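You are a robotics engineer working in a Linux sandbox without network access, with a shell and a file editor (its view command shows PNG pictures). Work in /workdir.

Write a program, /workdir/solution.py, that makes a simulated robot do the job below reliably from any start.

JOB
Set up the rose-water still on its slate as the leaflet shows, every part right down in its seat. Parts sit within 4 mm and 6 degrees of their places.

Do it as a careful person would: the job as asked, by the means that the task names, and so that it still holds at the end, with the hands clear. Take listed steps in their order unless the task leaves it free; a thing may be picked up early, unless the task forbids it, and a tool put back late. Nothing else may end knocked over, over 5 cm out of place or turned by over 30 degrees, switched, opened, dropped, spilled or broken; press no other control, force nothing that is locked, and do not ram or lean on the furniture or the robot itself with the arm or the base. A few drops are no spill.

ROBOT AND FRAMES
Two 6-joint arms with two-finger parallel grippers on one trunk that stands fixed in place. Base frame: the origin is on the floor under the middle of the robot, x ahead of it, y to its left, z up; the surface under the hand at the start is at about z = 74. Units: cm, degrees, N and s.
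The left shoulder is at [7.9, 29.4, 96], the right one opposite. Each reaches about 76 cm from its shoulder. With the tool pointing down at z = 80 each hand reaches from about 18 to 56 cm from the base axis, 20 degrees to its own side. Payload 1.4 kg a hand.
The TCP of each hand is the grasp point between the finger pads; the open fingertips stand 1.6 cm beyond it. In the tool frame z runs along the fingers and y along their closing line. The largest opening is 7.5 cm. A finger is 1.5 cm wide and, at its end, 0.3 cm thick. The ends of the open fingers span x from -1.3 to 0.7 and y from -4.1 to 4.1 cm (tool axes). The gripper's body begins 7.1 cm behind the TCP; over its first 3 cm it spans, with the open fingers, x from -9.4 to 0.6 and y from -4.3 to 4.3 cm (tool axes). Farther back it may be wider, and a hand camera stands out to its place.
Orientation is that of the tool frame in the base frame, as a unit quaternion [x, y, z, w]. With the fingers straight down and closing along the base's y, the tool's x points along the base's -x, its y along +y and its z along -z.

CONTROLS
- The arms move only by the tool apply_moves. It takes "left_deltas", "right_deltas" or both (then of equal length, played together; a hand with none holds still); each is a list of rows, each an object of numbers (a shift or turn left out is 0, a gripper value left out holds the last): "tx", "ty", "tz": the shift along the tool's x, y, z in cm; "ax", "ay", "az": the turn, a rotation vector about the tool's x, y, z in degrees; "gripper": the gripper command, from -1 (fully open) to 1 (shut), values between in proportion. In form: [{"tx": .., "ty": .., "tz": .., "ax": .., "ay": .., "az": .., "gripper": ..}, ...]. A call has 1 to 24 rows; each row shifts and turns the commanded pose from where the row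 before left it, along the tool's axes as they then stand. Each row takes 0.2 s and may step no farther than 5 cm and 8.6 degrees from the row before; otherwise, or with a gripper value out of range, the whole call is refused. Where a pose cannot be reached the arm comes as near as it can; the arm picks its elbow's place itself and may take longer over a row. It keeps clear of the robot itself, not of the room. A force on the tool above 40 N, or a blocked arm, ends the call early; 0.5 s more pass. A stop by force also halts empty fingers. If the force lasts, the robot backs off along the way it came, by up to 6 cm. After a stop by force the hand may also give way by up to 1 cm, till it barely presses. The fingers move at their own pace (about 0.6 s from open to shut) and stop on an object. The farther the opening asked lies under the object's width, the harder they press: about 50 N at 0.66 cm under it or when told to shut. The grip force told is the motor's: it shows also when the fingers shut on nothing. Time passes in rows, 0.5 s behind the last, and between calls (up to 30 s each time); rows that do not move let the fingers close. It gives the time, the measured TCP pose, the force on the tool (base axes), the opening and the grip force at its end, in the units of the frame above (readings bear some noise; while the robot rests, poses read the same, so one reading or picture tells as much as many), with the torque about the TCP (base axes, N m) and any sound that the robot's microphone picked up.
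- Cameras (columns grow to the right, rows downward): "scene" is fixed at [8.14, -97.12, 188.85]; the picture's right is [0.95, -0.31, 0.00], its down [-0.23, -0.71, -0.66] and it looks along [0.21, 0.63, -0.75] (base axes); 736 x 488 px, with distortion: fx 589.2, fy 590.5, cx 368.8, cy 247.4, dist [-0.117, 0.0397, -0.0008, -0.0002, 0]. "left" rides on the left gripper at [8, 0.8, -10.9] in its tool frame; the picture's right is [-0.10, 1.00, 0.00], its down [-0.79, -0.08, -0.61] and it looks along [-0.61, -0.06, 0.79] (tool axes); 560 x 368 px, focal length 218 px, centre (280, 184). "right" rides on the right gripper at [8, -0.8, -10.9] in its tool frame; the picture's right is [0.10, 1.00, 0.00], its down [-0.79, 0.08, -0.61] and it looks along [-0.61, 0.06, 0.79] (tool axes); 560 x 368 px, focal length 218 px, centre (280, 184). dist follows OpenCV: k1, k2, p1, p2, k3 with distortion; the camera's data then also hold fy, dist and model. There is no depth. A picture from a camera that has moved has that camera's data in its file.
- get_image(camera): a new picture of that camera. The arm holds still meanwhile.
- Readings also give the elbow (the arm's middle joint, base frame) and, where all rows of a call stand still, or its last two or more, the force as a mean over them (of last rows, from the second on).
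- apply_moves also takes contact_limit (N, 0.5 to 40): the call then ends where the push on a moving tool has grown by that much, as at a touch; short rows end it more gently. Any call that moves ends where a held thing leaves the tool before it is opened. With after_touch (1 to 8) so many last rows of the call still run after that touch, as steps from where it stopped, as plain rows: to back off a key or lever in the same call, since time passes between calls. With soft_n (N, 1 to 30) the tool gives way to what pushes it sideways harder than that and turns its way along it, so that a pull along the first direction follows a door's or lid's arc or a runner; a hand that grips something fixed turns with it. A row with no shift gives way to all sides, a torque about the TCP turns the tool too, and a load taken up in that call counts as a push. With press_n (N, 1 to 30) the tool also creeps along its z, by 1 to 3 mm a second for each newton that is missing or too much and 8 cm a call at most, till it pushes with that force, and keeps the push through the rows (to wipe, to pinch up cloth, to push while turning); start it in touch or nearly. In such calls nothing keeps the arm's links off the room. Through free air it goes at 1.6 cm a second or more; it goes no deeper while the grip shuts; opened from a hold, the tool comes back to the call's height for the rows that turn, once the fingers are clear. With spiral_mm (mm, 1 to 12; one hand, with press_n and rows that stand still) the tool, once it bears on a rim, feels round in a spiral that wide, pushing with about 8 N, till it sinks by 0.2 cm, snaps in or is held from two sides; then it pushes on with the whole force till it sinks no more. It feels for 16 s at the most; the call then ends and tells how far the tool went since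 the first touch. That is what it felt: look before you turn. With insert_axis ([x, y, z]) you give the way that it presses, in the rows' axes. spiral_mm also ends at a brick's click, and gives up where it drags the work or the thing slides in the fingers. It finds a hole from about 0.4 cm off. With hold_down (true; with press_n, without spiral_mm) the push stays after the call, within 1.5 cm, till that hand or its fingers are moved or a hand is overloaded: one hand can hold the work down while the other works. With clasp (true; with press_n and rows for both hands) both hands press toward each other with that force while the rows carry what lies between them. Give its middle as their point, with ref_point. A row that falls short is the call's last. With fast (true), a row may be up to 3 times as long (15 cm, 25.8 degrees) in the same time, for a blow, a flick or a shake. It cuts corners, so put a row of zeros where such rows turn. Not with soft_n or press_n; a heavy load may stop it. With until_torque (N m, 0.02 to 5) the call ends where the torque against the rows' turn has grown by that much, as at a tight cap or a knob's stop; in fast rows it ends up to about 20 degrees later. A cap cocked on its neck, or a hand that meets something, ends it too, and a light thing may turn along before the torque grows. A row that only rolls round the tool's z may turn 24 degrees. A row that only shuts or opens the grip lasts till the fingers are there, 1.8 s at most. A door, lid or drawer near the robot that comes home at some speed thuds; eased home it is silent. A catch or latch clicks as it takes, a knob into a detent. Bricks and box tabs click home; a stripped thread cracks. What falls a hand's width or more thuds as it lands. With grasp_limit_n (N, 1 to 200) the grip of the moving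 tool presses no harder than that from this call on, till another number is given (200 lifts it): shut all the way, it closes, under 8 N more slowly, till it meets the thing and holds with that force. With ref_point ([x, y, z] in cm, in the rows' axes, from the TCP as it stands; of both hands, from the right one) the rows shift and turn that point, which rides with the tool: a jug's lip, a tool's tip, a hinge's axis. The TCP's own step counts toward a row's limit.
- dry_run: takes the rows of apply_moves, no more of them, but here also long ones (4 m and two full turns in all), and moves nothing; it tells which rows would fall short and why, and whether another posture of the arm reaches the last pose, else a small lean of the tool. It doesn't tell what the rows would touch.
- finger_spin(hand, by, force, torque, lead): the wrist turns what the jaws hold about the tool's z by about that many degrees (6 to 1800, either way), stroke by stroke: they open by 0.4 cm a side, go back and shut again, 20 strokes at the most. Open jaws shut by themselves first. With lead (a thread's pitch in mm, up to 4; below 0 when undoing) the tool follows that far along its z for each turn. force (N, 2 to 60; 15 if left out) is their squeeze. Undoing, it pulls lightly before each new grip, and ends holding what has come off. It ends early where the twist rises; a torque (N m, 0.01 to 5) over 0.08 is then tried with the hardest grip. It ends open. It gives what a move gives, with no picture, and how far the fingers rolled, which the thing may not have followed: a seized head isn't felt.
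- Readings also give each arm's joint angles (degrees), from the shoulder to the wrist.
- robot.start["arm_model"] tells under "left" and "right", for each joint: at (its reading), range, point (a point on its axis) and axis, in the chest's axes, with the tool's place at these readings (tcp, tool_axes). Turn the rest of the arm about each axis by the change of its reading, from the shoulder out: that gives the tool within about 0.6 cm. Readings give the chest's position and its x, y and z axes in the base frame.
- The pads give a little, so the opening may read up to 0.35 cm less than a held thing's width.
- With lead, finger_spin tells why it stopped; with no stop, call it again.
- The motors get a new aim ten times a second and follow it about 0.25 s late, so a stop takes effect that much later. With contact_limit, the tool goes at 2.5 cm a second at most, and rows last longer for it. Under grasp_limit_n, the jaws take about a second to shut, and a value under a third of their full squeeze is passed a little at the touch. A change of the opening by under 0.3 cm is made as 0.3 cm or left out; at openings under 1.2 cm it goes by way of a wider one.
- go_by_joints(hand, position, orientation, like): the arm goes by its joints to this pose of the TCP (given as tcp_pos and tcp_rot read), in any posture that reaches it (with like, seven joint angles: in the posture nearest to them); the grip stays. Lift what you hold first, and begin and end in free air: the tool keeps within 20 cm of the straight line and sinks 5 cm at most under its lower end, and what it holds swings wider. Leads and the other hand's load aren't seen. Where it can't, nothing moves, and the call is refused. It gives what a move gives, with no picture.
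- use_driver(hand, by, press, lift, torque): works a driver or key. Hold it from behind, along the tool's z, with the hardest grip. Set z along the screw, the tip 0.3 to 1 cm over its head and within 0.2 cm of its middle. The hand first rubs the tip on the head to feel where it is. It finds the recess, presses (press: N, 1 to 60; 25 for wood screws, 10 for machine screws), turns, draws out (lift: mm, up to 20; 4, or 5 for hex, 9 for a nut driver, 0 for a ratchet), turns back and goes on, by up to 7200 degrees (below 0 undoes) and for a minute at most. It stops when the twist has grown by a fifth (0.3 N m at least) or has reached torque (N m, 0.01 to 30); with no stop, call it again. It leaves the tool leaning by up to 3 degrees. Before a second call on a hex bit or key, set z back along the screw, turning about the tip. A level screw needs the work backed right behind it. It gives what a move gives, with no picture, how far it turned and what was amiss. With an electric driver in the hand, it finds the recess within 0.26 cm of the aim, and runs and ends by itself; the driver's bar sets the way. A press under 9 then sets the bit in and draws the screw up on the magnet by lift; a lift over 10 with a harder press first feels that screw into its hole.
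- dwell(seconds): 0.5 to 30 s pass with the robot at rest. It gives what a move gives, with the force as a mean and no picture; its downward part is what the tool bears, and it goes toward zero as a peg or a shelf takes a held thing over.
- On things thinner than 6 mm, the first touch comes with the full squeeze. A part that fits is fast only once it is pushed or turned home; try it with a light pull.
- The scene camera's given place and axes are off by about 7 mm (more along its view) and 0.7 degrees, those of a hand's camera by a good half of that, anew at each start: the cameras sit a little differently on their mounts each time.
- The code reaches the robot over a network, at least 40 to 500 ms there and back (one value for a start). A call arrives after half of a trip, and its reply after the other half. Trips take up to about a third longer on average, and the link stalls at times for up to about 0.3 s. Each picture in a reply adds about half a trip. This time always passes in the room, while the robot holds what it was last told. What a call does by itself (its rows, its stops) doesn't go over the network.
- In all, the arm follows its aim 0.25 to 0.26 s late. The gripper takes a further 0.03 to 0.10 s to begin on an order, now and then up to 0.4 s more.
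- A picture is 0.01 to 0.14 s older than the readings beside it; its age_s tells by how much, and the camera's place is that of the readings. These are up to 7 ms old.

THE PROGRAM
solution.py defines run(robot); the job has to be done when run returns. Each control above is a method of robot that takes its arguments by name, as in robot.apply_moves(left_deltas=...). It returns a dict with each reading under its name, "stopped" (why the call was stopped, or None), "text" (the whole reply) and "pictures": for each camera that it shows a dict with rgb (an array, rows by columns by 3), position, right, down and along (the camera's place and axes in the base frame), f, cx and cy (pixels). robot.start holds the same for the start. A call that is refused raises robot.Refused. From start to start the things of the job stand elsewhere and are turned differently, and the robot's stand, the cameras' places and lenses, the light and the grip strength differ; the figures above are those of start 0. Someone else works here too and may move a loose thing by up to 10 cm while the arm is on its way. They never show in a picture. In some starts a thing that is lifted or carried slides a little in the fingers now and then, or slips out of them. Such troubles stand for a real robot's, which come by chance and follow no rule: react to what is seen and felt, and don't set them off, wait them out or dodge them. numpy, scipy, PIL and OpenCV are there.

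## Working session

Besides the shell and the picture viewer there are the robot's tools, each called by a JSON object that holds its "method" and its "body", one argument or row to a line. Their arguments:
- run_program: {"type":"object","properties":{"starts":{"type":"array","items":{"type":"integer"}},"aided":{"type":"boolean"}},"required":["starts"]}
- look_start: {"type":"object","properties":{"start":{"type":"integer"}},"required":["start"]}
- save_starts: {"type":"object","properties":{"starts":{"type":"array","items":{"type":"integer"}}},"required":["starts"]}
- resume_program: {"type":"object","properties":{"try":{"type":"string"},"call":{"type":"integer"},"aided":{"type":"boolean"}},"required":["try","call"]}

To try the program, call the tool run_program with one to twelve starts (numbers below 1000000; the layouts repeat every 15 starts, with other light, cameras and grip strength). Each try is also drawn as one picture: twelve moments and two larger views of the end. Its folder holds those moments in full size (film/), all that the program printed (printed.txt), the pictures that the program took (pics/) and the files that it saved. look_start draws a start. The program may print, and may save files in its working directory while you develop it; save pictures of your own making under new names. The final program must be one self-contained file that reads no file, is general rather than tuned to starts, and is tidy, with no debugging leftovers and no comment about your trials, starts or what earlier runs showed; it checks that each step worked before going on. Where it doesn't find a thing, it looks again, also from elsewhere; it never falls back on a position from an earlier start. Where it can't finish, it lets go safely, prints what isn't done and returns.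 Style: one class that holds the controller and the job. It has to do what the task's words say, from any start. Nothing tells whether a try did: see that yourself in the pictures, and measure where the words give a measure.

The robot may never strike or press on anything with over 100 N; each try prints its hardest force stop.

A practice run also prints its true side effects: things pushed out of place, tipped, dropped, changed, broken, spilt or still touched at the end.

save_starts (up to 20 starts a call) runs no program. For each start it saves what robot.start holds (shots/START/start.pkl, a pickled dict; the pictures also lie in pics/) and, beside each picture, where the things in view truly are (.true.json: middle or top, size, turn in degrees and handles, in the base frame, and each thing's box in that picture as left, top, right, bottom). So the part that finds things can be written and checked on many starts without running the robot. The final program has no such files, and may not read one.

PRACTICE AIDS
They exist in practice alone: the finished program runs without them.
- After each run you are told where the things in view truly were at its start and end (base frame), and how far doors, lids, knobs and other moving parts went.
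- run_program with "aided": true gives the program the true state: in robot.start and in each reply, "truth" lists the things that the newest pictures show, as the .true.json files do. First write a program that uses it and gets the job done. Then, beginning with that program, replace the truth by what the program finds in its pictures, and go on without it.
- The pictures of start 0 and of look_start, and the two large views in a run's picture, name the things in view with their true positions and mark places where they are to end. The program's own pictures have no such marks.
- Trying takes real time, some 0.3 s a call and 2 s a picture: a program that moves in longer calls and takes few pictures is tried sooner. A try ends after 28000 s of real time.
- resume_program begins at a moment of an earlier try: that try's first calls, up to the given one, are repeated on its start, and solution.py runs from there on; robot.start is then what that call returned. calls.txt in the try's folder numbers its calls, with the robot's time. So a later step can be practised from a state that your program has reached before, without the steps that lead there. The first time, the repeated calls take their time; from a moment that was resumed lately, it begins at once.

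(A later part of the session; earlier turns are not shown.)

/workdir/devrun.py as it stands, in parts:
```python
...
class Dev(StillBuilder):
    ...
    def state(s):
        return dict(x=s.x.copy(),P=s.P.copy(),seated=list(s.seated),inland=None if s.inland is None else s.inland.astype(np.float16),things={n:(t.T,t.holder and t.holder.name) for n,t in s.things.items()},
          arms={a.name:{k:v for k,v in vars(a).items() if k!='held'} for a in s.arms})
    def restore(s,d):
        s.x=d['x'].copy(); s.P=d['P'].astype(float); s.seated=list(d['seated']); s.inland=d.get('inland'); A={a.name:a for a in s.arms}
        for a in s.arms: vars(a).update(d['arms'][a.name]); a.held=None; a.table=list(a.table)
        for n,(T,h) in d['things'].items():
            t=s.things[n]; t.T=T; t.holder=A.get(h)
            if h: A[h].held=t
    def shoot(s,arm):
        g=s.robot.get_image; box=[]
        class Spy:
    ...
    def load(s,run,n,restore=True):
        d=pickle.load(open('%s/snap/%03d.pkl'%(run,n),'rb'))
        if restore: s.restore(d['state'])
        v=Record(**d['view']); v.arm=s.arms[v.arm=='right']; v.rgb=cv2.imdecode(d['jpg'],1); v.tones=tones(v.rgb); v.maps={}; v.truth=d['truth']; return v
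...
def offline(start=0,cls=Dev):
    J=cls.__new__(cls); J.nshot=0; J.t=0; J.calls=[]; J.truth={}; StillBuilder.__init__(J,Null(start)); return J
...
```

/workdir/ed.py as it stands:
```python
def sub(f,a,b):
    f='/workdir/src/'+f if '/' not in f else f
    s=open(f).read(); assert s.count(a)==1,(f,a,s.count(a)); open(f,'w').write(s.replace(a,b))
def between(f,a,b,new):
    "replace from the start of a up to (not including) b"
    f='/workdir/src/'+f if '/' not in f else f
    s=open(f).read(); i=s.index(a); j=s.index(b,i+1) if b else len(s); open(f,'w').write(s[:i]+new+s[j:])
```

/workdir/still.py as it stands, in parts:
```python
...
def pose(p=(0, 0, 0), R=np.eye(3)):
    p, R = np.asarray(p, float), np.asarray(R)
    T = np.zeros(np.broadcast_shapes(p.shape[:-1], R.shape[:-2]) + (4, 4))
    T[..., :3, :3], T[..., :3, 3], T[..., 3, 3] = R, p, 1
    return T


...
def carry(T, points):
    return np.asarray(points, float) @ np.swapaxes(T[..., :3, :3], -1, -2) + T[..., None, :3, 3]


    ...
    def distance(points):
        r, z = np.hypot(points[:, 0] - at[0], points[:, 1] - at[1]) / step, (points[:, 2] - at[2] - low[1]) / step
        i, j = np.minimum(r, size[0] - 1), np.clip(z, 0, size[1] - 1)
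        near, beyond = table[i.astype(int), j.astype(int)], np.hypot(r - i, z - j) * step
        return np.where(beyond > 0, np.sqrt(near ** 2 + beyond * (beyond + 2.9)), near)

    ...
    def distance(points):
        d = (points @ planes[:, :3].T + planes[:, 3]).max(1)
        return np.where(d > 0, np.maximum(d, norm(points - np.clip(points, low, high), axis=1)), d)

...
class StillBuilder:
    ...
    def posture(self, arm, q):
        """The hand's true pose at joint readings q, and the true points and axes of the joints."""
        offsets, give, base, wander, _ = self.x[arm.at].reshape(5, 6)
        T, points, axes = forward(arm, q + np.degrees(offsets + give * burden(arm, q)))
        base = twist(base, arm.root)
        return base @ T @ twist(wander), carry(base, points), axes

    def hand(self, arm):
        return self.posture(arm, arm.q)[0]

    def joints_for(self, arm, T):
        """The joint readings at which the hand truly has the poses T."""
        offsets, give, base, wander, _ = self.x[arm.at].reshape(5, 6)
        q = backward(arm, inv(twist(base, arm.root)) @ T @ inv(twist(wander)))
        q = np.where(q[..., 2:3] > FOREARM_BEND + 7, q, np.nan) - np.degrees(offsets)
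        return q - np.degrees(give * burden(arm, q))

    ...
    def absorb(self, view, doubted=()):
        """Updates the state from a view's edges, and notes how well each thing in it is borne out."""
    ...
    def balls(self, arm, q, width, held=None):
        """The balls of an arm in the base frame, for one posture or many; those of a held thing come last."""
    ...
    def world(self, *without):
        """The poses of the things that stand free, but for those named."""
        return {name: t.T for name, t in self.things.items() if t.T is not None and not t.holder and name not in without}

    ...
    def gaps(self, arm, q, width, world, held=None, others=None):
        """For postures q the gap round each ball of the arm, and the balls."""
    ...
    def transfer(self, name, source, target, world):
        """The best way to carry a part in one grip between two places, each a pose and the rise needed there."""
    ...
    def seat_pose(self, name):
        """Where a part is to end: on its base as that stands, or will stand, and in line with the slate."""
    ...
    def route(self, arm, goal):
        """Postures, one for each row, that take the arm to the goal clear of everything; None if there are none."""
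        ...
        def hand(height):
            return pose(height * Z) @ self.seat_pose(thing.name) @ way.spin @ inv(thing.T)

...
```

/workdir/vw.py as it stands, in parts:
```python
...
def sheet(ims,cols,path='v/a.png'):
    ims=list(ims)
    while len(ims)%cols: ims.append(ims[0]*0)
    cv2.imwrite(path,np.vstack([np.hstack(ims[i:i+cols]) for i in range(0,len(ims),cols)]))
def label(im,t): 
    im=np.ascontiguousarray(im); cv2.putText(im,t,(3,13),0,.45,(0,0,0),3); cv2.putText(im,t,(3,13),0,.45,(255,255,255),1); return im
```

```bash
cd /workdir && ls runs | tail -3 && cat runs/013_start0/log.txt | cut -c1-150 | head -330
```

```text
011_start21
012_start21
013_start0
PICK spirit burner left cost 1.1 pitch 40 staged 0 t=59
 look 15 l 0.66/91  true c[34.0, 17.0, 75.6] foot 74.0 tilt 0
  glide err [ 0.13  0.3  -0.01] 0.4 
 look 16 l 0.70/111  true c[34.0, 17.0, 75.6] foot 74.0 tilt 0
  glide err [ 0.12 -0.06  0.02] 0.3 
 look 17 l 0.68/119  true c[34.0, 17.0, 75.6] foot 74.0 tilt 0
  glide err [ 0.07 -0.03  0.16] 0.6 
 look 18 l 0.66/117  true c[34.1, 17.0, 79.7] foot 78.1 tilt 1
 width 5.27 gap 5.4
INSERT spirit burner
 look 19 l 0.69/114 off [-0.46 -0.01  2.47] tilt 1.2 true c[54.3, 7.4, 79.7] foot 78.1 tilt 1
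 look 20 r 0.61/18 off [-0.46 -0.02  2.47] tilt 1.2 true c[54.3, 7.4, 79.7] foot 78.1 tilt 1
  glide err [0.05 0.01 0.1 ] 0.1 off [0.04 0.02 2.3 ] tilt 0.2
 look 21 l 0.65/117 off [-0.03 -0.04  2.21] tilt 0.4 true c[54.7, 7.2, 79.4] foot 77.8 tilt 0
 look 22 r 0.59/18 off [-0.01 -0.06  2.19] tilt 0.4 true c[54.7, 7.2, 79.4] foot 77.8 tilt 0
  glide err [ 0.22 -0.09  0.13] 0.3 off [ 0.23 -0.09  1.33] tilt 0.2
 look 23 l 0.65/117 off [ 0.15 -0.16  1.24] tilt 0.2 true c[54.9, 7.2, 78.5] foot 76.9 tilt 1
 look 24 r 0.59/18 off [ 0.17 -0.18  1.23] tilt 0.2 true c[54.9, 7.2, 78.5] foot 76.8 tilt 1
   sway [1 1 0] off [0.26 0.38 1.06] tilt 0.4
   sway [1 1 1] off [ 0.2  -0.23  0.96] tilt 0.4
   sway [1 0 1] off [ 0.15 -0.    0.75] tilt 0.3
   sway [1 1 0] off [0.03 0.06 0.77] tilt 0.2
   sway [1 0 1] off [ 0.12 -0.03  0.81] tilt 0.4
   sway [0 1 0] off [ 0.02 -0.11  0.94] tilt 0.3
   sway [1 0 1] off [ 0.38 -0.12  1.21] tilt 0.8
  dip off [-0.06 -0.07  0.23] tilt 0.4 F [-2.2  1.5  3.2]
 look 25 l 0.61/97 off [-0.04  0.01  0.15] tilt 0.3 true c[54.8, 7.6, 77.4] foot 75.8 tilt 0
 look 26 r 0.58/12 off [-0.03  0.01  0.15] tilt 0.3 true c[54.8, 7.5, 77.4] foot 75.8 tilt 0
  glide err [ 0.26 -0.28  0.35] 1.2 off [-0.03  0.01  0.15] tilt 0.3
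 look 27 l 0.63/87 off [0.03 0.   0.12] tilt 1.2 true c[54.8, 7.5, 77.4] foot 75.8 tilt 0
 look 28 r 0.66/27 off [0.01 0.01 0.13] tilt 1.1 true c[54.8, 7.5, 77.4] foot 75.8 tilt 0
DONE spirit burner off [0.01 0.01 0.13] tilt 1.1
PICK receiving bottle right cost 0.4 pitch 44 staged 0 t=150
 look 29 r 0.64/83  true c[37.2, -37.7, 77.3] foot 74.0 tilt 0
  glide err [-0.09  0.08 -0.23] 0.3 
 look 30 r 0.65/95  true c[37.2, -37.7, 77.3] foot 74.0 tilt 0
  glide err [-0.03 -0.05  0.  ] 0.2 
 look 31 r 0.63/99  true c[37.2, -37.7, 77.3] foot 74.0 tilt 0
  glide err [-0.02 -0.05 -0.06] 0.1 
 look 32 r 0.64/98  true c[37.2, -37.7, 81.2] foot 77.9 tilt 0
 width 1.89 gap 1.84
INSERT receiving bottle
 look 33 r 0.61/99 off [-0.21 -0.25  3.35] tilt 0.4 true c[54.5, -8.8, 82.4] foot 79.1 tilt 1
 look 34 l 0.65/29 off [-0.28 -0.31  3.41] tilt 0.3 true c[54.5, -8.8, 82.4] foot 79.1 tilt 1
  glide err [-0.11  0.08  0.  ] 0.2 off [-0.11  0.1   2.2 ] tilt 0.2
 look 35 r 0.62/101 off [-0.01  0.16  2.26] tilt 0.4 true c[54.8, -8.4, 81.3] foot 78.0 tilt 1
 look 36 l 0.63/28 off [-0.03  0.14  2.27] tilt 0.4 true c[54.8, -8.4, 81.3] foot 78.0 tilt 1
  glide err [-0.06 -0.06 -0.04] 0.3 off [-0.07 -0.05  1.16] tilt 0.2
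 look 37 r 0.62/101 off [-0.05  0.06  1.18] tilt 0.3 true c[54.7, -8.4, 80.2] foot 76.9 tilt 1
 look 38 l 0.66/29 off [-0.05  0.06  1.18] tilt 0.3 true c[54.7, -8.4, 80.2] foot 76.8 tilt 1
   sway [1 1 1] off [0.54 0.08 1.1 ] tilt 0.5
   sway [1 1 1] off [ 0.01 -0.08  0.66] tilt 0.6
   sway [1 1 1] off [0.16 0.14 1.02] tilt 0.5
   sway [1 0 0] off [0.11 0.   0.9 ] tilt 0.5
   sway [1 0 0] off [-0.06 -0.02  0.71] tilt 0.4
   sway [0 0 1] off [0.13 0.16 0.97] tilt 0.4
   sway [1 0 0] off [0.16 0.02 0.97] tilt 0.4
  dip off [-0.06  0.06  0.07] tilt 0.7 F [-0.9 -0.8  3.1]
 look 39 r 0.60/88 off [0.01 0.08 0.09] tilt 0.9 true c[54.9, -8.5, 79.1] foot 75.8 tilt 2
 look 40 l 0.63/24 off [0.01 0.08 0.11] tilt 0.9 true c[54.9, -8.5, 79.1] foot 75.8 tilt 2
  glide err [0.28 0.23 0.12] 0.6 off [0.01 0.08 0.11] tilt 0.9
 look 41 r 0.62/77 off [-0.01 -0.05  0.09] tilt 0.3 true c[54.8, -8.5, 79.1] foot 75.8 tilt 0
 look 42 l 0.66/31 off [ 0.03 -0.03  0.07] tilt 0.3 true c[54.8, -8.5, 79.1] foot 75.8 tilt 0
DONE receiving bottle off [ 0.03 -0.03  0.07] tilt 0.3
PICK wick holder right cost 2.6 pitch 49 staged 0 t=222
 look 43 r 0.67/27  true c[66.5, -20.5, 77.9] foot 76.4 tilt 0
  glide err [-0.13  0.   -0.05] 0.1 
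 look 44 r 0.66/33  true c[66.5, -20.5, 77.9] foot 76.4 tilt 0
  glide err [ 0.08 -0.01 -0.01] 0.3 
 look 45 r 0.64/33  true c[66.5, -20.5, 77.9] foot 76.4 tilt 0
  glide err [-0.15 -0.1  -0.86] 1.1 
 look 46 r 0.59/38  true c[66.2, -20.5, 80.9] foot 79.4 tilt 1
 width 2.04 gap 2.2
INSERT wick holder
 look 47 r 0.64/40 off [ 0.16 -0.01  3.55] tilt 0.7 true c[54.9, 7.4, 83.1] foot 81.7 tilt 0
 look 48 l 0.58/26 off [ 0.14 -0.05  3.57] tilt 1.2 true c[54.9, 7.4, 83.1] foot 81.7 tilt 0
  glide err [0.02 0.11 0.48] 0.4 off [0.04 0.11 3.18] tilt 0.2
 look 49 r 0.65/44 off [0.12 0.21 3.31] tilt 0.1 true c[54.9, 7.7, 82.9] foot 81.4 tilt 1
 look 50 l 0.48/24 off [0.1  0.18 3.33] tilt 0.2 true c[54.9, 7.7, 82.9] foot 81.4 tilt 1
  glide err [ 0.05 -0.03  0.2 ] 0.1 off [ 0.05 -0.03  1.9 ] tilt 0.2
 look 51 r 0.65/44 off [0.04 0.11 1.97] tilt 0.1 true c[54.8, 7.7, 81.5] foot 80.0 tilt 1
 look 52 l 0.59/25 off [0.04 0.11 1.97] tilt 0.2 true c[54.8, 7.7, 81.5] foot 80.0 tilt 1
   sway [1 1 1] off [0.31 0.01 1.85] tilt 0.7
   sway [1 1 0] off [ 0.12 -0.04  1.32] tilt 0.3
   sway [1 0 0] off [-0.09 -0.04  0.77] tilt 0.5
   sway [0 1 0] off [-0.14  0.17  1.02] tilt 0.3
   sway [1 1 0] off [0.11 0.02 1.73] tilt 0.6
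   sway [1 1 1] off [0.39 0.25 2.14] tilt 1.3
   sway [0 1 1] off [0.02 0.07 1.3 ] tilt 0.3
  dip off [-0.13 -0.12  0.61] tilt 0.5 F [1.1 0.2 1.3]
 look 53 r 0.62/39 off [-0.09 -0.01  0.67] tilt 0.4 true c[54.7, 7.5, 80.2] foot 78.7 tilt 1
 look 54 l 0.66/23 off [-0.08  0.    0.66] tilt 0.4 true c[54.7, 7.5, 80.2] foot 78.7 tilt 1
  glide err [ 0.02 -0.02  0.23] 0.5 off [ 0.04 -0.01 -0.16] tilt 0.2
  glide err [-0.1   0.12 -0.19] 0.3 off [ 0.04 -0.01 -0.16] tilt 0.2
 look 55 r 0.60/23 off [ 0.04 -0.03 -0.08] tilt 0.7 true c[54.8, 7.6, 79.4] foot 78.0 tilt 0
 look 56 l 0.69/30 off [ 0.08  0.02 -0.11] tilt 0.4 true c[54.8, 7.6, 79.4] foot 78.0 tilt 0
DONE wick holder off [ 0.08  0.02 -0.11] tilt 0.4
PICK steel drip cone right cost 0.1 pitch 44 staged 0 t=290
 look 57 r 0.68/73  true c[44.2, -33.0, 75.9] foot 74.0 tilt 0 coil:0.27/101
  glide err [ 0.05 -0.05  0.14] 0.2 
 look 58 r 0.64/84  true c[44.2, -33.0, 75.9] foot 74.0 tilt 0 coil:0.27/79
  glide err [0.07 0.21 0.12] 0.2 
 look 59 r 0.65/83  true c[44.2, -33.0, 75.9] foot 74.0 tilt 0 coil:0.12/56
  glide err [0.13 0.02 0.07] 0.6 
  glide err [ 0.15 -0.03  0.21] 0.4 
 look 60 r 0.68/84  true c[44.3, -32.9, 80.1] foot 78.2 tilt 0 coil:0.26/195
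 width 3.91 gap 4
INSERT steel drip cone
 look 61 r 0.65/81 off [-0.11 -0.09  4.18] tilt 1.0 true c[54.6, -8.6, 86.7] foot 84.8 tilt 1
 look 62 l 0.64/30 off [-0.16 -0.13  4.17] tilt 0.8 true c[54.6, -8.6, 86.7] foot 84.8 tilt 1 coil:0.28/217
  glide err [0.13 0.09 0.11] 0.6 off [0.16 0.12 3.61] tilt 0.5
 look 63 r 0.63/81 off [0.19 0.19 3.64] tilt 0.4 true c[54.9, -8.3, 86.2] foot 84.3 tilt 1
 look 64 l 0.61/28 off [0.2  0.2  3.63] tilt 0.4 true c[54.9, -8.3, 86.2] foot 84.3 tilt 1 coil:0.29/217
  glide err [ 0.07 -0.12 -0.03] 0.4 off [ 0.09 -0.12  2.47] tilt 0.1
 look 65 r 0.63/81 off [ 0.09 -0.    2.53] tilt 0.1 true c[54.8, -8.4, 85.1] foot 83.2 tilt 0
 look 66 l 0.63/28 off [0.11 0.01 2.51] tilt 0.1 true c[54.8, -8.4, 85.1] foot 83.2 tilt 0 coil:0.27/217
   sway [0 1 1] off [0.29 0.06 2.49] tilt 0.4
   sway [1 0 1] off [ 0.29 -0.33  2.19] tilt 0.1
   sway [1 0 0] off [-0.15  0.03  1.9 ] tilt 0.4
   sway [1 1 1] off [0.34 0.21 2.66] tilt 0.8
   sway [1 1 1] off [0.07 0.02 2.13] tilt 0.2
  dip off [-0.36 -0.15  0.96] tilt 1.2 F [ 1.1 -0.6  1.2]
 look 67 r 0.64/74 off [-0.23 -0.15  1.01] tilt 1.3 true c[54.5, -8.7, 83.6] foot 81.6 tilt 1
 look 68 l 0.52/29 off [-0.25 -0.17  1.  ] tilt 1.3 true c[54.5, -8.7, 83.6] foot 81.6 tilt 1 coil:0.27/217
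  glide err [0.1  0.01 0.25] 0.2 off [ 0.11  0.02 -0.15] tilt 0.1
  glide err [0.11 0.12 0.03] 0.7 off [ 0.11  0.02 -0.15] tilt 0.1
 look 69 r 0.72/65 off [ 0.06  0.01 -0.03] tilt 0.5 true c[54.9, -8.4, 82.5] foot 80.6 tilt 0
 look 70 l 0.70/46 off [ 0.15  0.09 -0.09] tilt 0.7 true c[54.9, -8.4, 82.5] foot 80.6 tilt 0 coil:0.27/221
DONE steel drip cone off [ 0.15  0.09 -0.09] tilt 0.7
PICK black stove ring left cost 0.6 pitch 34 staged 0 t=357
 look 71 l 0.45/230  true c[60.6, 25.6, 78.0] foot 74.0 tilt 0
  glide err [-0.1   0.05 -0.13] 0.6 
 look 72 l 0.68/232  true c[60.6, 25.6, 78.0] foot 74.0 tilt 0
  glide err [-0.02  0.05 -0.1 ] 0.4 
 look 73 l 0.65/225  true c[60.6, 25.6, 78.0] foot 74.0 tilt 0
  glide err [-0.16  0.   -0.18] 0.4 
  glide err [ 0.32 -0.04  0.22] 0.8 
  glide err [-0.14 -0.2  -0.12] 0.3 
  glide err [-0.9   0.04 -1.54] 2.6 
 look 74 l 0.69/223  true c[59.5, 25.6, 80.5] foot 76.1 tilt 3
 width 0.34 gap 0.3
INSERT black stove ring
 look 75 l 0.71/222 off [-0.14  0.    7.46] tilt 0.4 true c[54.8, 7.4, 87.2] foot 83.1 tilt 0
 look 76 r 0.66/152 off [-0.06 -0.04  7.42] tilt 0.5 true c[54.8, 7.4, 87.2] foot 83.1 tilt 0
  glide err [-0.08  0.18 -0.02] 0.5 off [-0.13  0.21  2.15] tilt 0.6
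 look 77 l 0.71/224 off [-0.25  0.18  2.05] tilt 0.7 true c[54.6, 7.5, 81.8] foot 77.7 tilt 1
 look 78 r 0.69/171 off [-0.21  0.13  2.02] tilt 0.7 true c[54.6, 7.6, 81.8] foot 77.7 tilt 1
  glide err [-0.1  -0.06  0.02] 0.3 off [-0.11 -0.05  1.22] tilt 0.1
 look 79 l 0.70/223 off [-0.12  0.01  1.1 ] tilt 0.2 true c[54.7, 7.5, 80.9] foot 76.9 tilt 0
 look 80 r 0.62/172 off [-0.11 -0.01  1.1 ] tilt 0.2 true c[54.7, 7.5, 80.9] foot 76.8 tilt 0
   sway [1 1 1] off [0.34 0.19 1.15] tilt 0.5
   sway [1 1 0] off [ 0.04 -0.01  0.63] tilt 0.2
   sway [0 1 0] off [ 0.04 -0.02  0.68] tilt 0.2
   sway [0 1 0] off [ 0.23 -0.2   1.38] tilt 0.6
   sway [1 1 0] off [0.25 0.08 1.12] tilt 0.4
   sway [1 1 0] off [ 0.01 -0.    0.6 ] tilt 0.3
   sway [0 1 0] off [-0.08 -0.01  0.6 ] tilt 0.5
  dip off [-0.12 -0.08  0.28] tilt 0.7 F [-2.6  0.9 -0.6]
 look 81 l 0.72/200 off [-0.11 -0.02  0.19] tilt 0.7 true c[54.8, 7.6, 80.0] foot 75.9 tilt 1
 look 82 r 0.68/153 off [-0.1  -0.04  0.19] tilt 0.7 true c[54.8, 7.6, 80.0] foot 75.9 tilt 1
  glide err [ 0.09 -0.06  0.49] 0.4 off [ 0.06 -0.07  0.1 ] tilt 0.2
  glide err [ 0.91 -0.32  1.52] 2.9 off [ 0.06 -0.07  0.1 ] tilt 0.2
 look 83 l 0.63/231 off [0.05 0.02 0.21] tilt 0.8 true c[54.9, 7.5, 79.8] foot 75.8 tilt 0
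 look 84 r 0.70/160 off [ 0.11 -0.06  0.07] tilt 0.5 true c[54.9, 7.5, 79.8] foot 75.8 tilt 0
DONE black stove ring off [ 0.11 -0.06  0.07] tilt 0.5
PICK black tripod right cost 0.3 pitch 34 staged 0 t=436
 look 85 r 0.63/404  true c[42.7, -49.6, 79.9] foot 74.0 tilt 0 coil:0.13/182
  glide err [-0.24  0.14 -0.23] 0.7 
 look 86 r 0.65/424  true c[42.7, -49.6, 79.9] foot 74.0 tilt 0 coil:0.19/218
  glide err [-0.32  0.09 -0.18] 0.4 
 look 87 r 0.64/425  true c[42.7, -49.6, 79.9] foot 74.0 tilt 0 coil:0.20/254
  glide err [ 0.07 -0.12  0.11] 0.3 
  glide err [-0.6   0.41 -0.79] 1.8 
 look 88 r 0.64/431  true c[42.5, -49.2, 83.0] foot 77.1 tilt 1 coil:0.13/228
 width 1.81 gap 1.8
INSERT black tripod
 look 89 r 0.63/432 off [-0.54  0.32 10.8 ] tilt 1.1 true c[54.3, -8.3, 92.5] foot 86.5 tilt 1
 look 90 l 0.73/33 off [-0.59  0.28 10.84] tilt 1.1 true c[54.3, -8.2, 92.5] foot 86.5 tilt 1 coil:0.26/90
  glide err [ 0.2  -0.02  0.01] 0.4 off [ 0.24 -0.07  2.54] tilt 0.3
 look 91 r 0.63/421 off [0.2  0.23 2.55] tilt 0.1 true c[55.0, -8.2, 84.3] foot 78.4 tilt 0
 look 92 l 0.76/94 off [0.2  0.23 2.56] tilt 0.1 true c[55.0, -8.2, 84.3] foot 78.4 tilt 0 coil:0.27/90
  glide err [ 0.32 -0.24  0.19] 0.5 off [ 0.41 -0.27  1.72] tilt 0.3
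 look 93 r 0.63/425 off [ 0.44 -0.19  1.69] tilt 0.3 true c[55.2, -8.7, 83.4] foot 77.5 tilt 0
 look 94 l 0.73/96 off [ 0.44 -0.19  1.7 ] tilt 0.2 true c[55.2, -8.7, 83.4] foot 77.5 tilt 0 coil:0.26/90
   sway [1 1 0] off [ 0.3  -0.51  1.34] tilt 0.1
   sway [1 1 1] off [0.38 0.48 1.71] tilt 0.5
   sway [1 1 1] off [ 0.16 -0.02  1.18] tilt 0.2
   sway [1 0 0] off [-0.13 -0.14  0.75] tilt 0.6
   sway [1 1 1] off [0.31 0.19 1.41] tilt 0.2
   sway [0 0 1] off [-0.13  0.11  0.86] tilt 0.4
   sway [1 1 1] off [0.2  0.22 1.54] tilt 0.2
  dip off [-0.3   0.01 -0.02] tilt 1.2 F [-2.3 -1.2 -0.7]
 look 95 r 0.61/418 off [-0.13 -0.05 -0.01] tilt 0.8 true c[54.8, -8.5, 81.7] foot 75.8 tilt 0
 look 96 l 0.71/96 off [-0.13 -0.04  0.  ] tilt 0.8 true c[54.8, -8.5, 81.7] foot 75.8 tilt 0 coil:0.28/89
  glide err [0.71 0.11 0.82] 2.0 off [-0.13 -0.04  0.  ] tilt 0.8
 look 97 r 0.61/414 off [ 0.03 -0.04 -0.11] tilt 0.2 true c[54.8, -8.6, 81.7] foot 75.8 tilt 0
 look 98 l 0.74/106 off [-0.03 -0.04 -0.05] tilt 0.3 true c[54.8, -8.6, 81.7] foot 75.8 tilt 0 coil:0.27/89
DONE black tripod off [-0.03 -0.04 -0.05] tilt 0.3
PICK copper boiler left cost 1.7 pitch 39 staged 0 t=510
 look 99 l 0.55/208  true c[46.6, 43.3, 78.4] foot 74.0 tilt 0
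  glide err [-0.02  0.   -0.13] 0.2 
 look 100 l 0.54/199  true c[46.6, 43.3, 78.4] foot 74.0 tilt 0
  glide err [-0.16  0.04 -0.12] 0.4 
 look 101 l 0.53/189  true c[46.6, 43.3, 78.4] foot 74.0 tilt 0
  glide err [ 0.02 -0.12 -0.02] 0.5 
  glide err [-0.63 -0.17 -0.87] 1.8 
 look 102 l 0.52/184  true c[45.8, 43.0, 81.5] foot 76.8 tilt 2
 width 5.86 gap 5.9
INSERT copper boiler
 look 103 l 0.48/190 off [-0.58  0.64  2.6 ] tilt 2.9 true c[54.3, 7.9, 90.0] foot 85.5 tilt 1 coil:0.14/45
 look 104 r 0.64/175 off [-0.59  0.56  2.61] tilt 2.1 true c[54.3, 7.9, 90.0] foot 85.5 tilt 1
  glide err [-0.15  0.03 -0.47] 0.9 off [-0.27  0.1   2.03] tilt 1.1
 look 105 l 0.52/186 off [-0.32  0.22  1.96] tilt 1.2 true c[54.5, 7.6, 89.3] foot 84.8 tilt 1 coil:0.16/46
 look 106 r 0.62/181 off [-0.33  0.19  1.95] tilt 1.0 true c[54.5, 7.6, 89.3] foot 84.8 tilt 1
  glide err [-0.06 -0.07 -0.11] 0.2 off [-0.07 -0.07  1.39] tilt 0.3
 look 107 l 0.51/185 off [-0.12  0.07  1.28] tilt 0.5 true c[54.7, 7.5, 88.7] foot 84.2 tilt 1 coil:0.18/51
 look 108 r 0.65/184 off [-0.13  0.05  1.29] tilt 0.5 true c[54.7, 7.5, 88.7] foot 84.2 tilt 1
   sway [0 1 1] off [ 0.51 -0.37  2.81] tilt 1.6
   sway [1 1 1] off [0.04 0.07 1.22] tilt 0.4
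   sway [1 0 1] off [ 0.32 -0.18  1.12] tilt 0.2
   sway [1 1 1] off [-0.18  0.05  0.99] tilt 0.6
   sway [0 0 1] off [ 0.28 -0.22  1.38] tilt 0.4
   sway [1 1 1] off [ 0.29 -0.09  1.85] tilt 0.5
   sway [0 1 1] off [-0.17  0.    1.24] tilt 0.4
  dip off [-0.09 -0.04  0.68] tilt 0.6 F [ 0.1 -0.4  0.4]
 look 109 l 0.50/185 off [-0.14  0.11  0.55] tilt 1.0 true c[54.7, 7.5, 88.0] foot 83.5 tilt 0 coil:0.20/51
 look 110 r 0.64/165 off [-0.15  0.08  0.57] tilt 1.0 true c[54.7, 7.5, 88.0] foot 83.5 tilt 0
   sway [0 1 0] off [-0.27 -0.03  0.89] tilt 0.9
   sway [1 0 1] off [0.21 0.11 1.15] tilt 0.5
   sway [1 1 1] off [ 0.19 -0.03  1.62] tilt 0.1
   sway [0 1 0] off [-0.04 -0.14  0.93] tilt 0.7
   sway [1 1 0] off [0.02 0.21 1.05] tilt 0.7
   sway [1 0 1] off [ 0.14 -0.1   1.18] tilt 0.3
   sway [1 1 1] off [ 0.03 -0.05  1.48] tilt 0.3
   sway [0 1 1] off [ 0.31 -0.18  1.46] tilt 0.3
  dip off [ 0.02  0.08 -0.07] tilt 1.4 F [-2.5  1.2  0.6]
 look 111 l 0.52/185 off [-0.1   0.12 -0.18] tilt 1.8 true c[54.8, 7.5, 87.3] foot 82.8 tilt 1 coil:0.19/49
 look 112 r 0.65/171 off [-0.11  0.07 -0.15] tilt 1.6 true c[54.8, 7.5, 87.3] foot 82.8 tilt 1
  glide err [ 0.54 -0.39  1.54] 3.1 off [-0.11  0.07 -0.15] tilt 1.6
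 look 113 l 0.59/201 off [ 0.01  0.15 -0.27] tilt 1.0 true c[54.8, 7.5, 87.2] foot 82.8 tilt 0 coil:0.17/50
 look 114 r 0.67/185 off [-0.01  0.06 -0.25] tilt 1.2 true c[54.8, 7.5, 87.2] foot 82.8 tilt 0
DONE copper boiler off [-0.01  0.06 -0.25] tilt 1.2
PICK cooler pot right cost 0.7 pitch 29 staged 0 t=607
 look 115 r 0.61/197  true c[33.3, -14.9, 77.8] foot 74.0 tilt 0 coil:0.26/232
  glide err [ 0.08 -0.08 -0.15] 0.6 
 look 116 r 0.64/217  true c[33.3, -14.9, 77.8] foot 74.0 tilt 0 coil:0.27/244
  glide err [0.1  0.13 0.04] 0.5 
 look 117 r 0.68/211  true c[33.3, -14.9, 77.8] foot 74.0 tilt 0 coil:0.27/239
  glide err [ 0.17 -0.05 -0.08] 0.2 
  glide err [-0.37 -0.41 -0.33] 1.3 
 look 118 r 0.59/206  true c[33.0, -15.2, 81.6] foot 77.6 tilt 2 coil:0.30/222
 width 0.34 gap 0.22
INSERT cooler pot
 look 119 r 0.54/206 off [-0.39 -0.25  2.79] tilt 1.3 true c[54.5, -8.8, 93.6] foot 89.7 tilt 0
 look 120 l 0.75/50 off [-0.34 -0.22  2.76] tilt 1.3 true c[54.5, -8.8, 93.6] foot 89.7 tilt 0 coil:0.16/52
  glide err [ 0.1  -0.03  0.45] 0.7 off [0.17 0.01 2.66] tilt 0.5
 look 121 r 0.56/207 off [0.21 0.09 2.66] tilt 0.8 true c[55.0, -8.5, 93.4] foot 89.6 tilt 1
 look 122 l 0.73/53 off [0.23 0.1  2.63] tilt 0.7 true c[55.0, -8.5, 93.4] foot 89.5 tilt 1 coil:0.17/53
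  glide err [ 0.14  0.05 -0.07] 0.7 off [0.22 0.11 1.14] tilt 0.5
 look 123 r 0.56/208 off [0.08 0.3  0.99] tilt 0.7 true c[54.8, -8.2, 91.8] foot 87.9 tilt 1
 look 124 l 0.75/54 off [0.09 0.31 0.98] tilt 0.6 true c[54.8, -8.2, 91.8] foot 87.9 tilt 1 coil:0.14/53
   sway [1 1 1] off [ 0.45 -0.04  2.27] tilt 1.9
   sway [1 1 1] off [0.22 0.12 1.21] tilt 0.7
   sway [0 0 1] off [0.03 0.13 0.69] tilt 0.6
   sway [1 1 1] off [ 0.04 -0.1   1.16] tilt 0.6
   sway [1 1 1] off [-0.03 -0.06  0.88] tilt 0.6
   sway [0 0 1] off [0.18 0.17 1.09] tilt 0.7
   sway [1 0 1] off [ 0.09 -0.08  0.76] tilt 0.6
  dip off [ 0.01 -0.15  0.45] tilt 0.5 F [-2.  -1.6  0.9]
 look 125 r 0.57/205 off [ 0.06 -0.16  0.51] tilt 0.3 true c[54.9, -8.8, 91.3] foot 87.5 tilt 1
 look 126 l 0.77/53 off [ 0.09 -0.14  0.5 ] tilt 0.3 true c[54.9, -8.8, 91.3] foot 87.4 tilt 1 coil:0.16/52
   sway [0 1 0] off [ 0.04 -0.18  0.52] tilt 0.2
   sway [1 1 0] off [-0.13 -0.22  0.78] tilt 0.3
   sway [1 1 1] off [0.3  0.18 1.39] tilt 1.0
   sway [0 0 1] off [0.15 0.25 1.19] tilt 0.7
   sway [1 0 1] off [ 0.19 -0.12  1.12] tilt 0.5
   sway [1 0 0] off [-0.05 -0.03  0.88] tilt 0.2
   sway [0 0 1] off [0.14 0.23 1.18] tilt 0.6
   sway [1 0 1] off [ 0.04 -0.11  0.89] tilt 0.4
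  dip off [-0.05 -0.    0.03] tilt 0.9 F [-1.6 -1.3  0. ]
 look 127 r 0.59/191 off [-0.09  0.03  0.01] tilt 0.9 true c[54.8, -8.5, 90.8] foot 87.0 tilt 0
 look 128 l 0.71/36 off [-0.07  0.04  0.  ] tilt 0.9 true c[54.8, -8.5, 90.8] foot 87.0 tilt 0 coil:0.14/51
  glide err [0.68 0.01 0.52] 1.8 off [-0.07  0.04  0.  ] tilt 0.9
 look 129 r 0.57/186 off [-0.08 -0.18  0.15] tilt 1.7 true c[54.8, -8.5, 90.8] foot 87.0 tilt 0
 look 130 l 0.73/50 off [-0.01 -0.1   0.04] tilt 1.5 true c[54.8, -8.5, 90.8] foot 87.0 tilt 0 coil:0.14/51
DONE cooler pot off [-0.01 -0.1   0.04] tilt 1.5
PICK petal sieve left cost 1.3 pitch 40 staged 0 t=696
 look 131 l 0.76/65  true c[46.0, 23.6, 75.4] foot 74.0 tilt 0
  glide err [ 0.25 -0.18  0.12] 0.3 
 look 132 l 0.77/79  true c[46.0, 23.6, 75.4] foot 74.0 tilt 0
  glide err [0.11 0.06 0.07] 0.1 
 look 133 l 0.77/83  true c[46.0, 23.6, 75.4] foot 74.0 tilt 0
  glide err [-0.05  0.03  0.04] 0.1 
 look 134 l 0.70/83  true c[46.0, 23.6, 79.4] foot 78.0 tilt 0
 width 1.13 gap 1.2
INSERT petal sieve
 look 135 l 0.70/82 off [-0.29  0.01  3.82] tilt 0.8 true c[54.4, 7.5, 95.1] foot 93.6 tilt 1 coil:0.28/145
 look 136 r 0.66/25 off [-0.37  0.04  3.85] tilt 1.0 true c[54.4, 7.5, 95.1] foot 93.6 tilt 1
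  glide err [ 0.24 -0.24  0.16] 0.9 off [ 0.26 -0.28  3.66] tilt 0.8
 look 137 l 0.69/83 off [ 0.24 -0.26  3.56] tilt 0.7 true c[55.0, 7.3, 94.8] foot 93.3 tilt 0 coil:0.26/131
 look 138 r 0.66/25 off [ 0.23 -0.26  3.56] tilt 0.7 true c[55.0, 7.3, 94.8] foot 93.3 tilt 0
  glide err [ 0.01 -0.1   0.23] 0.3 off [ 0.01 -0.12  2.73] tilt 0.3
 look 139 l 0.68/83 off [-0.05 -0.08  2.64] tilt 0.4 true c[54.8, 7.4, 93.8] foot 92.4 tilt 0 coil:0.25/135
 look 140 r 0.64/25 off [-0.05 -0.09  2.63] tilt 0.4 true c[54.8, 7.4, 93.8] foot 92.4 tilt 0
   sway [1 1 1] off [0.48 0.36 3.91] tilt 1.5
   sway [1 1 1] off [ 0.   -0.08  2.24] tilt 0.3
   sway [1 0 0] off [-0.15  0.06  1.84] tilt 0.9
   sway [0 1 1] off [ 0.25 -0.18  2.66] tilt 0.4
   sway [1 0 1] off [0.18 0.16 2.01] tilt 0.5
   sway [1 1 1] off [-0.15 -0.    2.27] tilt 0.5
   sway [1 1 1] off [ 0.14 -0.03  2.56] tilt 0.3
  dip off [-0.15 -0.16  0.56] tilt 2.1 F [1.1 1.1 1.5]
 look 141 l 0.72/44 off [-0.09 -0.03  0.45] tilt 2.0 true c[54.7, 7.6, 91.7] foot 90.2 tilt 3 coil:0.24/144
 look 142 r 0.68/11 off [-0.1  -0.02  0.47] tilt 2.1 true c[54.7, 7.6, 91.7] foot 90.2 tilt 3
  glide err [ 0.05 -0.04  0.54] 0.5 off [ 0.08 -0.06  0.14] tilt 0.3
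  glide err [ 0.14 -0.11  0.22] 0.4 off [ 0.08 -0.06  0.14] tilt 0.3
 look 143 l 0.73/41 off [-0.04 -0.06  0.02] tilt 0.6 true c[54.8, 7.5, 91.2] foot 89.8 tilt 0 coil:0.27/163
 look 144 r 0.56/12 off [-0.01 -0.08 -0.01] tilt 0.5 true c[54.8, 7.5, 91.2] foot 89.8 tilt 0
DONE petal sieve off [-0.01 -0.08 -0.01] tilt 0.5
PICK cooling coil right cost 0.1 pitch 44 staged 0 t=766
 look 145 r 0.08/241  true c[55.1, -32.1, 77.7] foot 72.5 tilt 90 coil:0.08/241
```

View /workdir/runs/013_start0/film.png

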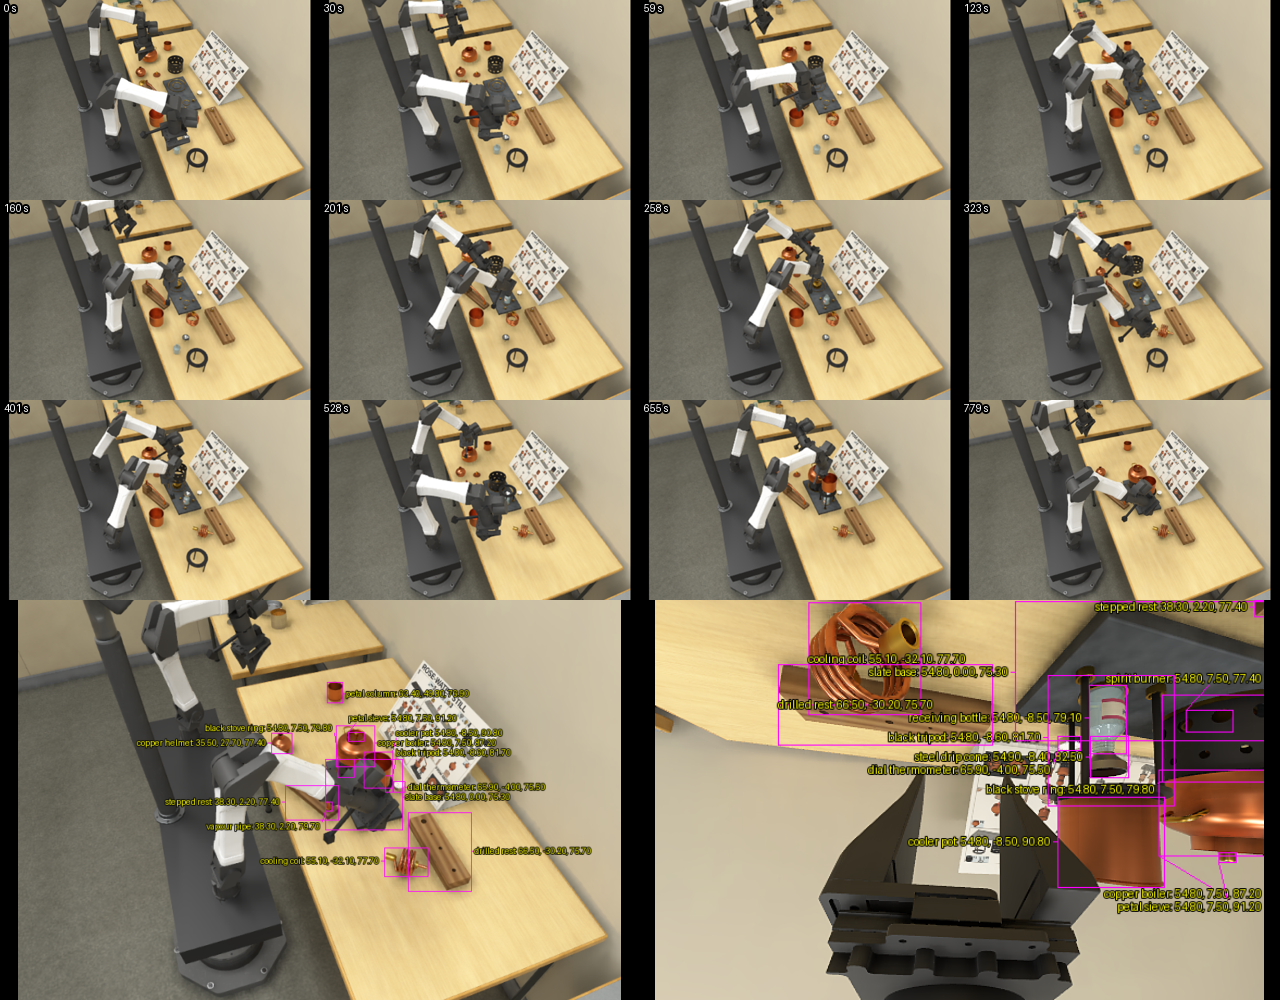

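```bash
cd /workdir && python3 - <<'E'
from ed import *
sub('/workdir/devrun.py',"things={n:(t.T,t.holder and t.holder.name) for n,t in s.things.items()},","things={n:(t.T,t.holder and t.holder.name) for n,t in s.things.items()},extra={n:{k:v for k,v in vars(t).items() if k in('gap','misses')} for n,t in s.things.items()},")
sub('/workdir/devrun.py',"            if h: A[h].held=t\n","            if h: A[h].held=t\n            vars(t).update(d.get('extra',{}).get(n,{}))\n")
E
cat > t23.py <<'E'
from devrun import *
J=offline(0); run='runs/013_start0'; ims=[]
for n in range(41,49):
    v=J.load(run,n); c=[o for o in v.truth if o['name']==COIL]
    a=J.arms[1]; g,b=J.gaps(a,a.q,a.width,{COIL:J.things[COIL].T}); d=J.things[COIL].body.distance(carry(inv(J.things[COIL].T),b[:,:3]))-b[:,3]
    print(n,v.arm.name,c and (c[0]['centre'],c[0]['tilt']),'gap %.2f ball %d'%(d.min(),d.argmin()),J.hand(a)[:3,3],a.q)
    ims.append(vw.label(cv2.resize(v.rgb[::-1,::-1,::-1],(420,276),interpolation=cv2.INTER_AREA),str(n)))
vw.sheet(ims,4)
E
python3 t23.py; head -5 runs/013_start0/calls.txt; grep -n get_image runs/013_start0/calls.txt | sed -n '43,47p;140p'; ls runs/013_start0/film
```

```text
41 right ([51.9, -24.0, 79.9], 0) gap 7.90 ball 53 [53.06 -9.41 86.54] [ 23.53  30.34 101.86   5.09  88.14  -6.46]
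42 left ([51.9, -24.0, 79.9], 0) gap 7.98 ball 53 [53.   -9.27 86.51] [ 23.53  30.34 101.86   5.09  88.14  -6.46]
43 right ([51.9, -24.0, 79.9], 0) gap 3.69 ball 53 [ 63.39 -18.15  83.37] [ 18.62  49.27  78.54  11.09 121.13  25.24]
44 right ([51.9, -24.0, 79.9], 0) gap 3.28 ball 72 [ 65.53 -19.09  80.44] [ 17.05  57.    70.79  11.44 120.85  24.08]
45 right ([51.9, -24.0, 79.9], 0) gap 2.72 ball 72 [ 67.18 -19.59  79.18] [ 16.09  61.85  64.61  12.11 120.28  23.19]
46 right ([51.9, -24.0, 79.9], 0) gap 3.23 ball 72 [ 67.06 -19.62  82.27] [ 15.97  59.55  60.79  19.75 120.03  23.03]
47 right ([51.9, -24.0, 79.9], 0) gap 15.95 ball 72 [55.41  7.87 84.45] [ 36.54  53.43  68.25  11.04  83.46 -10.22]
48 left ([51.9, -24.0, 79.9], 0) gap 15.91 ball 72 [55.62  7.8  84.47] [ 36.54  53.43  68.25  11.04  83.46 -10.22]
1 3.5 s apply_moves
2 4.9 s apply_moves
3 7.7 s apply_moves
4 8.1 s get_image
5 12.2 s apply_moves
109:109 234.9 s get_image
111:111 238.3 s get_image
113:113 240.9 s get_image
116:116 246.7 s get_image
119:119 256.7 s get_image
378:378 740.7 s get_image
00_0s.png
01_30s.png
02_59s.png
03_123s.png
04_160s.png
05_201s.png
06_258s.png
07_323s.png
08_401s.png
09_528s.png
10_655s.png
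11_779s.png
```

View /workdir/v/a.png

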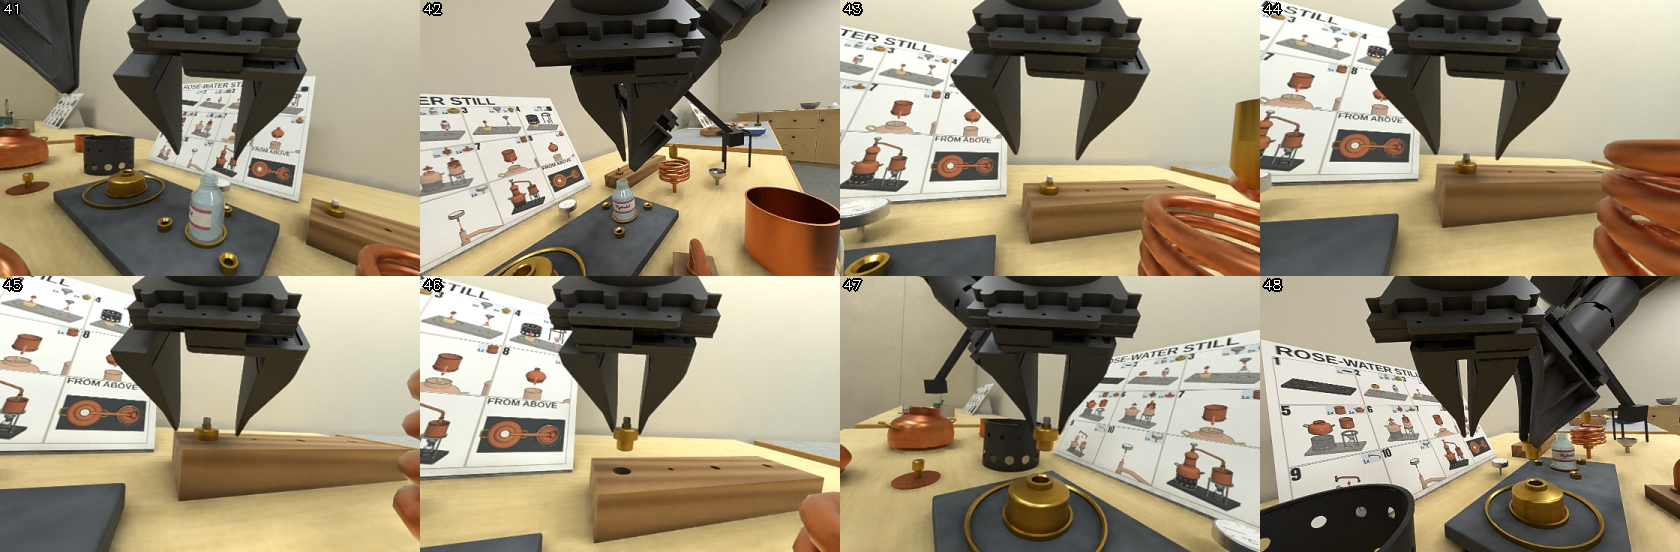

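```bash
cd /workdir && sed -i 's/range(41,49)/(54,55,56,57,58,59,60,62)/' t23.py && python3 t23.py && python3 - <<'E'
from devrun import *
J=offline(0); v=J.load('runs/013_start0',56); J.absorb(v); J.things[WICK].T=J.seat_pose(WICK); J.seated.append(WICK)
p=J.transfer(CONE,(J.things[CONE].T,4),(J.seat_pose(CONE),4.3),J.world()); a=p.arm
a.width=7; goal=J.joints_for(a,pose(APPROACH*p.way)@J.things[CONE].T@p.grip); path=J.route(a,goal)
for q in path:
    b=J.balls(a,q,7); d=J.things[COIL].body.distance(carry(inv(J.things[COIL].T),b[:,:3]))-b[:,3]
    print(J.posture(a,q)[0][:3,3],'%.2f'%d.min(),d.argmin())
E
```

```text
54 left ([51.9, -24.0, 79.9], 0) gap 15.52 ball 72 [55.51  7.9  81.58] [ 36.68  57.11  67.19  10.31  83.12 -10.66]
55 right ([51.9, -24.0, 79.9], 0) gap 14.23 ball 72 [52.87  4.88 84.15] [ 35.54  45.51  83.24   5.48  82.29 -11.64]
56 left ([51.9, -24.0, 79.9], 0) gap 14.33 ball 72 [52.72  4.99 84.13] [ 35.54  45.51  83.24   5.48  82.29 -11.64]
57 right ([50.9, -37.2, 77.7], 90) gap 8.00 ball 0 [ 41.5  -32.54  81.27] [ -4.09  11.24 147.02 -20.05  91.22  -4.77]
58 right ([49.9, -38.5, 77.7], 90) gap 5.77 ball 24 [ 44.09 -32.47  79.03] [ -3.41  20.7  142.2  -24.81  91.42  -4.39]
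59 right ([50.3, -37.9, 77.7], 90) gap 4.37 ball 36 [ 45.52 -32.23  77.57] [ -2.55  26.   139.31 -27.54  91.94  -4.08]
60 right ([55.1, -32.1, 77.7], 90) gap 5.53 ball 6 [ 45.69 -32.39  81.75] [ -2.89  17.13 137.67 -17.58  91.68  -4.29]
62 left ([55.1, -32.1, 77.7], 90) gap 10.12 ball 72 [55.92 -7.86 88.38] [24.05 35.19 89.21 13.02 88.88 -6.1 ]
[52.98  3.81 84.53] 13.62 72
[53.29  2.14 85.11] 12.71 72
[53.61 -0.18 85.86] 11.67 72
[53.79 -2.72 86.62] 10.89 72
[53.81 -5.11 87.29] 10.54 72
[53.65 -7.92 88.02] 8.89 53
[ 53.26 -10.83  88.69] 7.28 47
[ 52.65 -13.73  89.29] 5.51 29
[ 51.86 -16.46  89.77] 3.60 5
[ 51.09 -18.56  90.09] 2.88 5
[ 50.2  -20.62  90.35] 3.05 5
[ 48.98 -23.02  90.57] 4.00 5
[ 47.41 -25.58  90.71] 5.57 0
[ 45.64 -28.01  90.72] 6.64 0
[ 43.68 -30.28  90.6 ] 8.57 0
[ 41.56 -32.37  90.32] 10.94 2
[ 41.97 -32.44  87.4 ] 8.90 0
[ 42.03 -32.44  85.05] 7.89 0
[ 41.9  -32.43  83.38] 7.66 0
[ 41.71 -32.41  82.18] 7.78 0
[ 41.53 -32.4   81.32] 7.93 0
```

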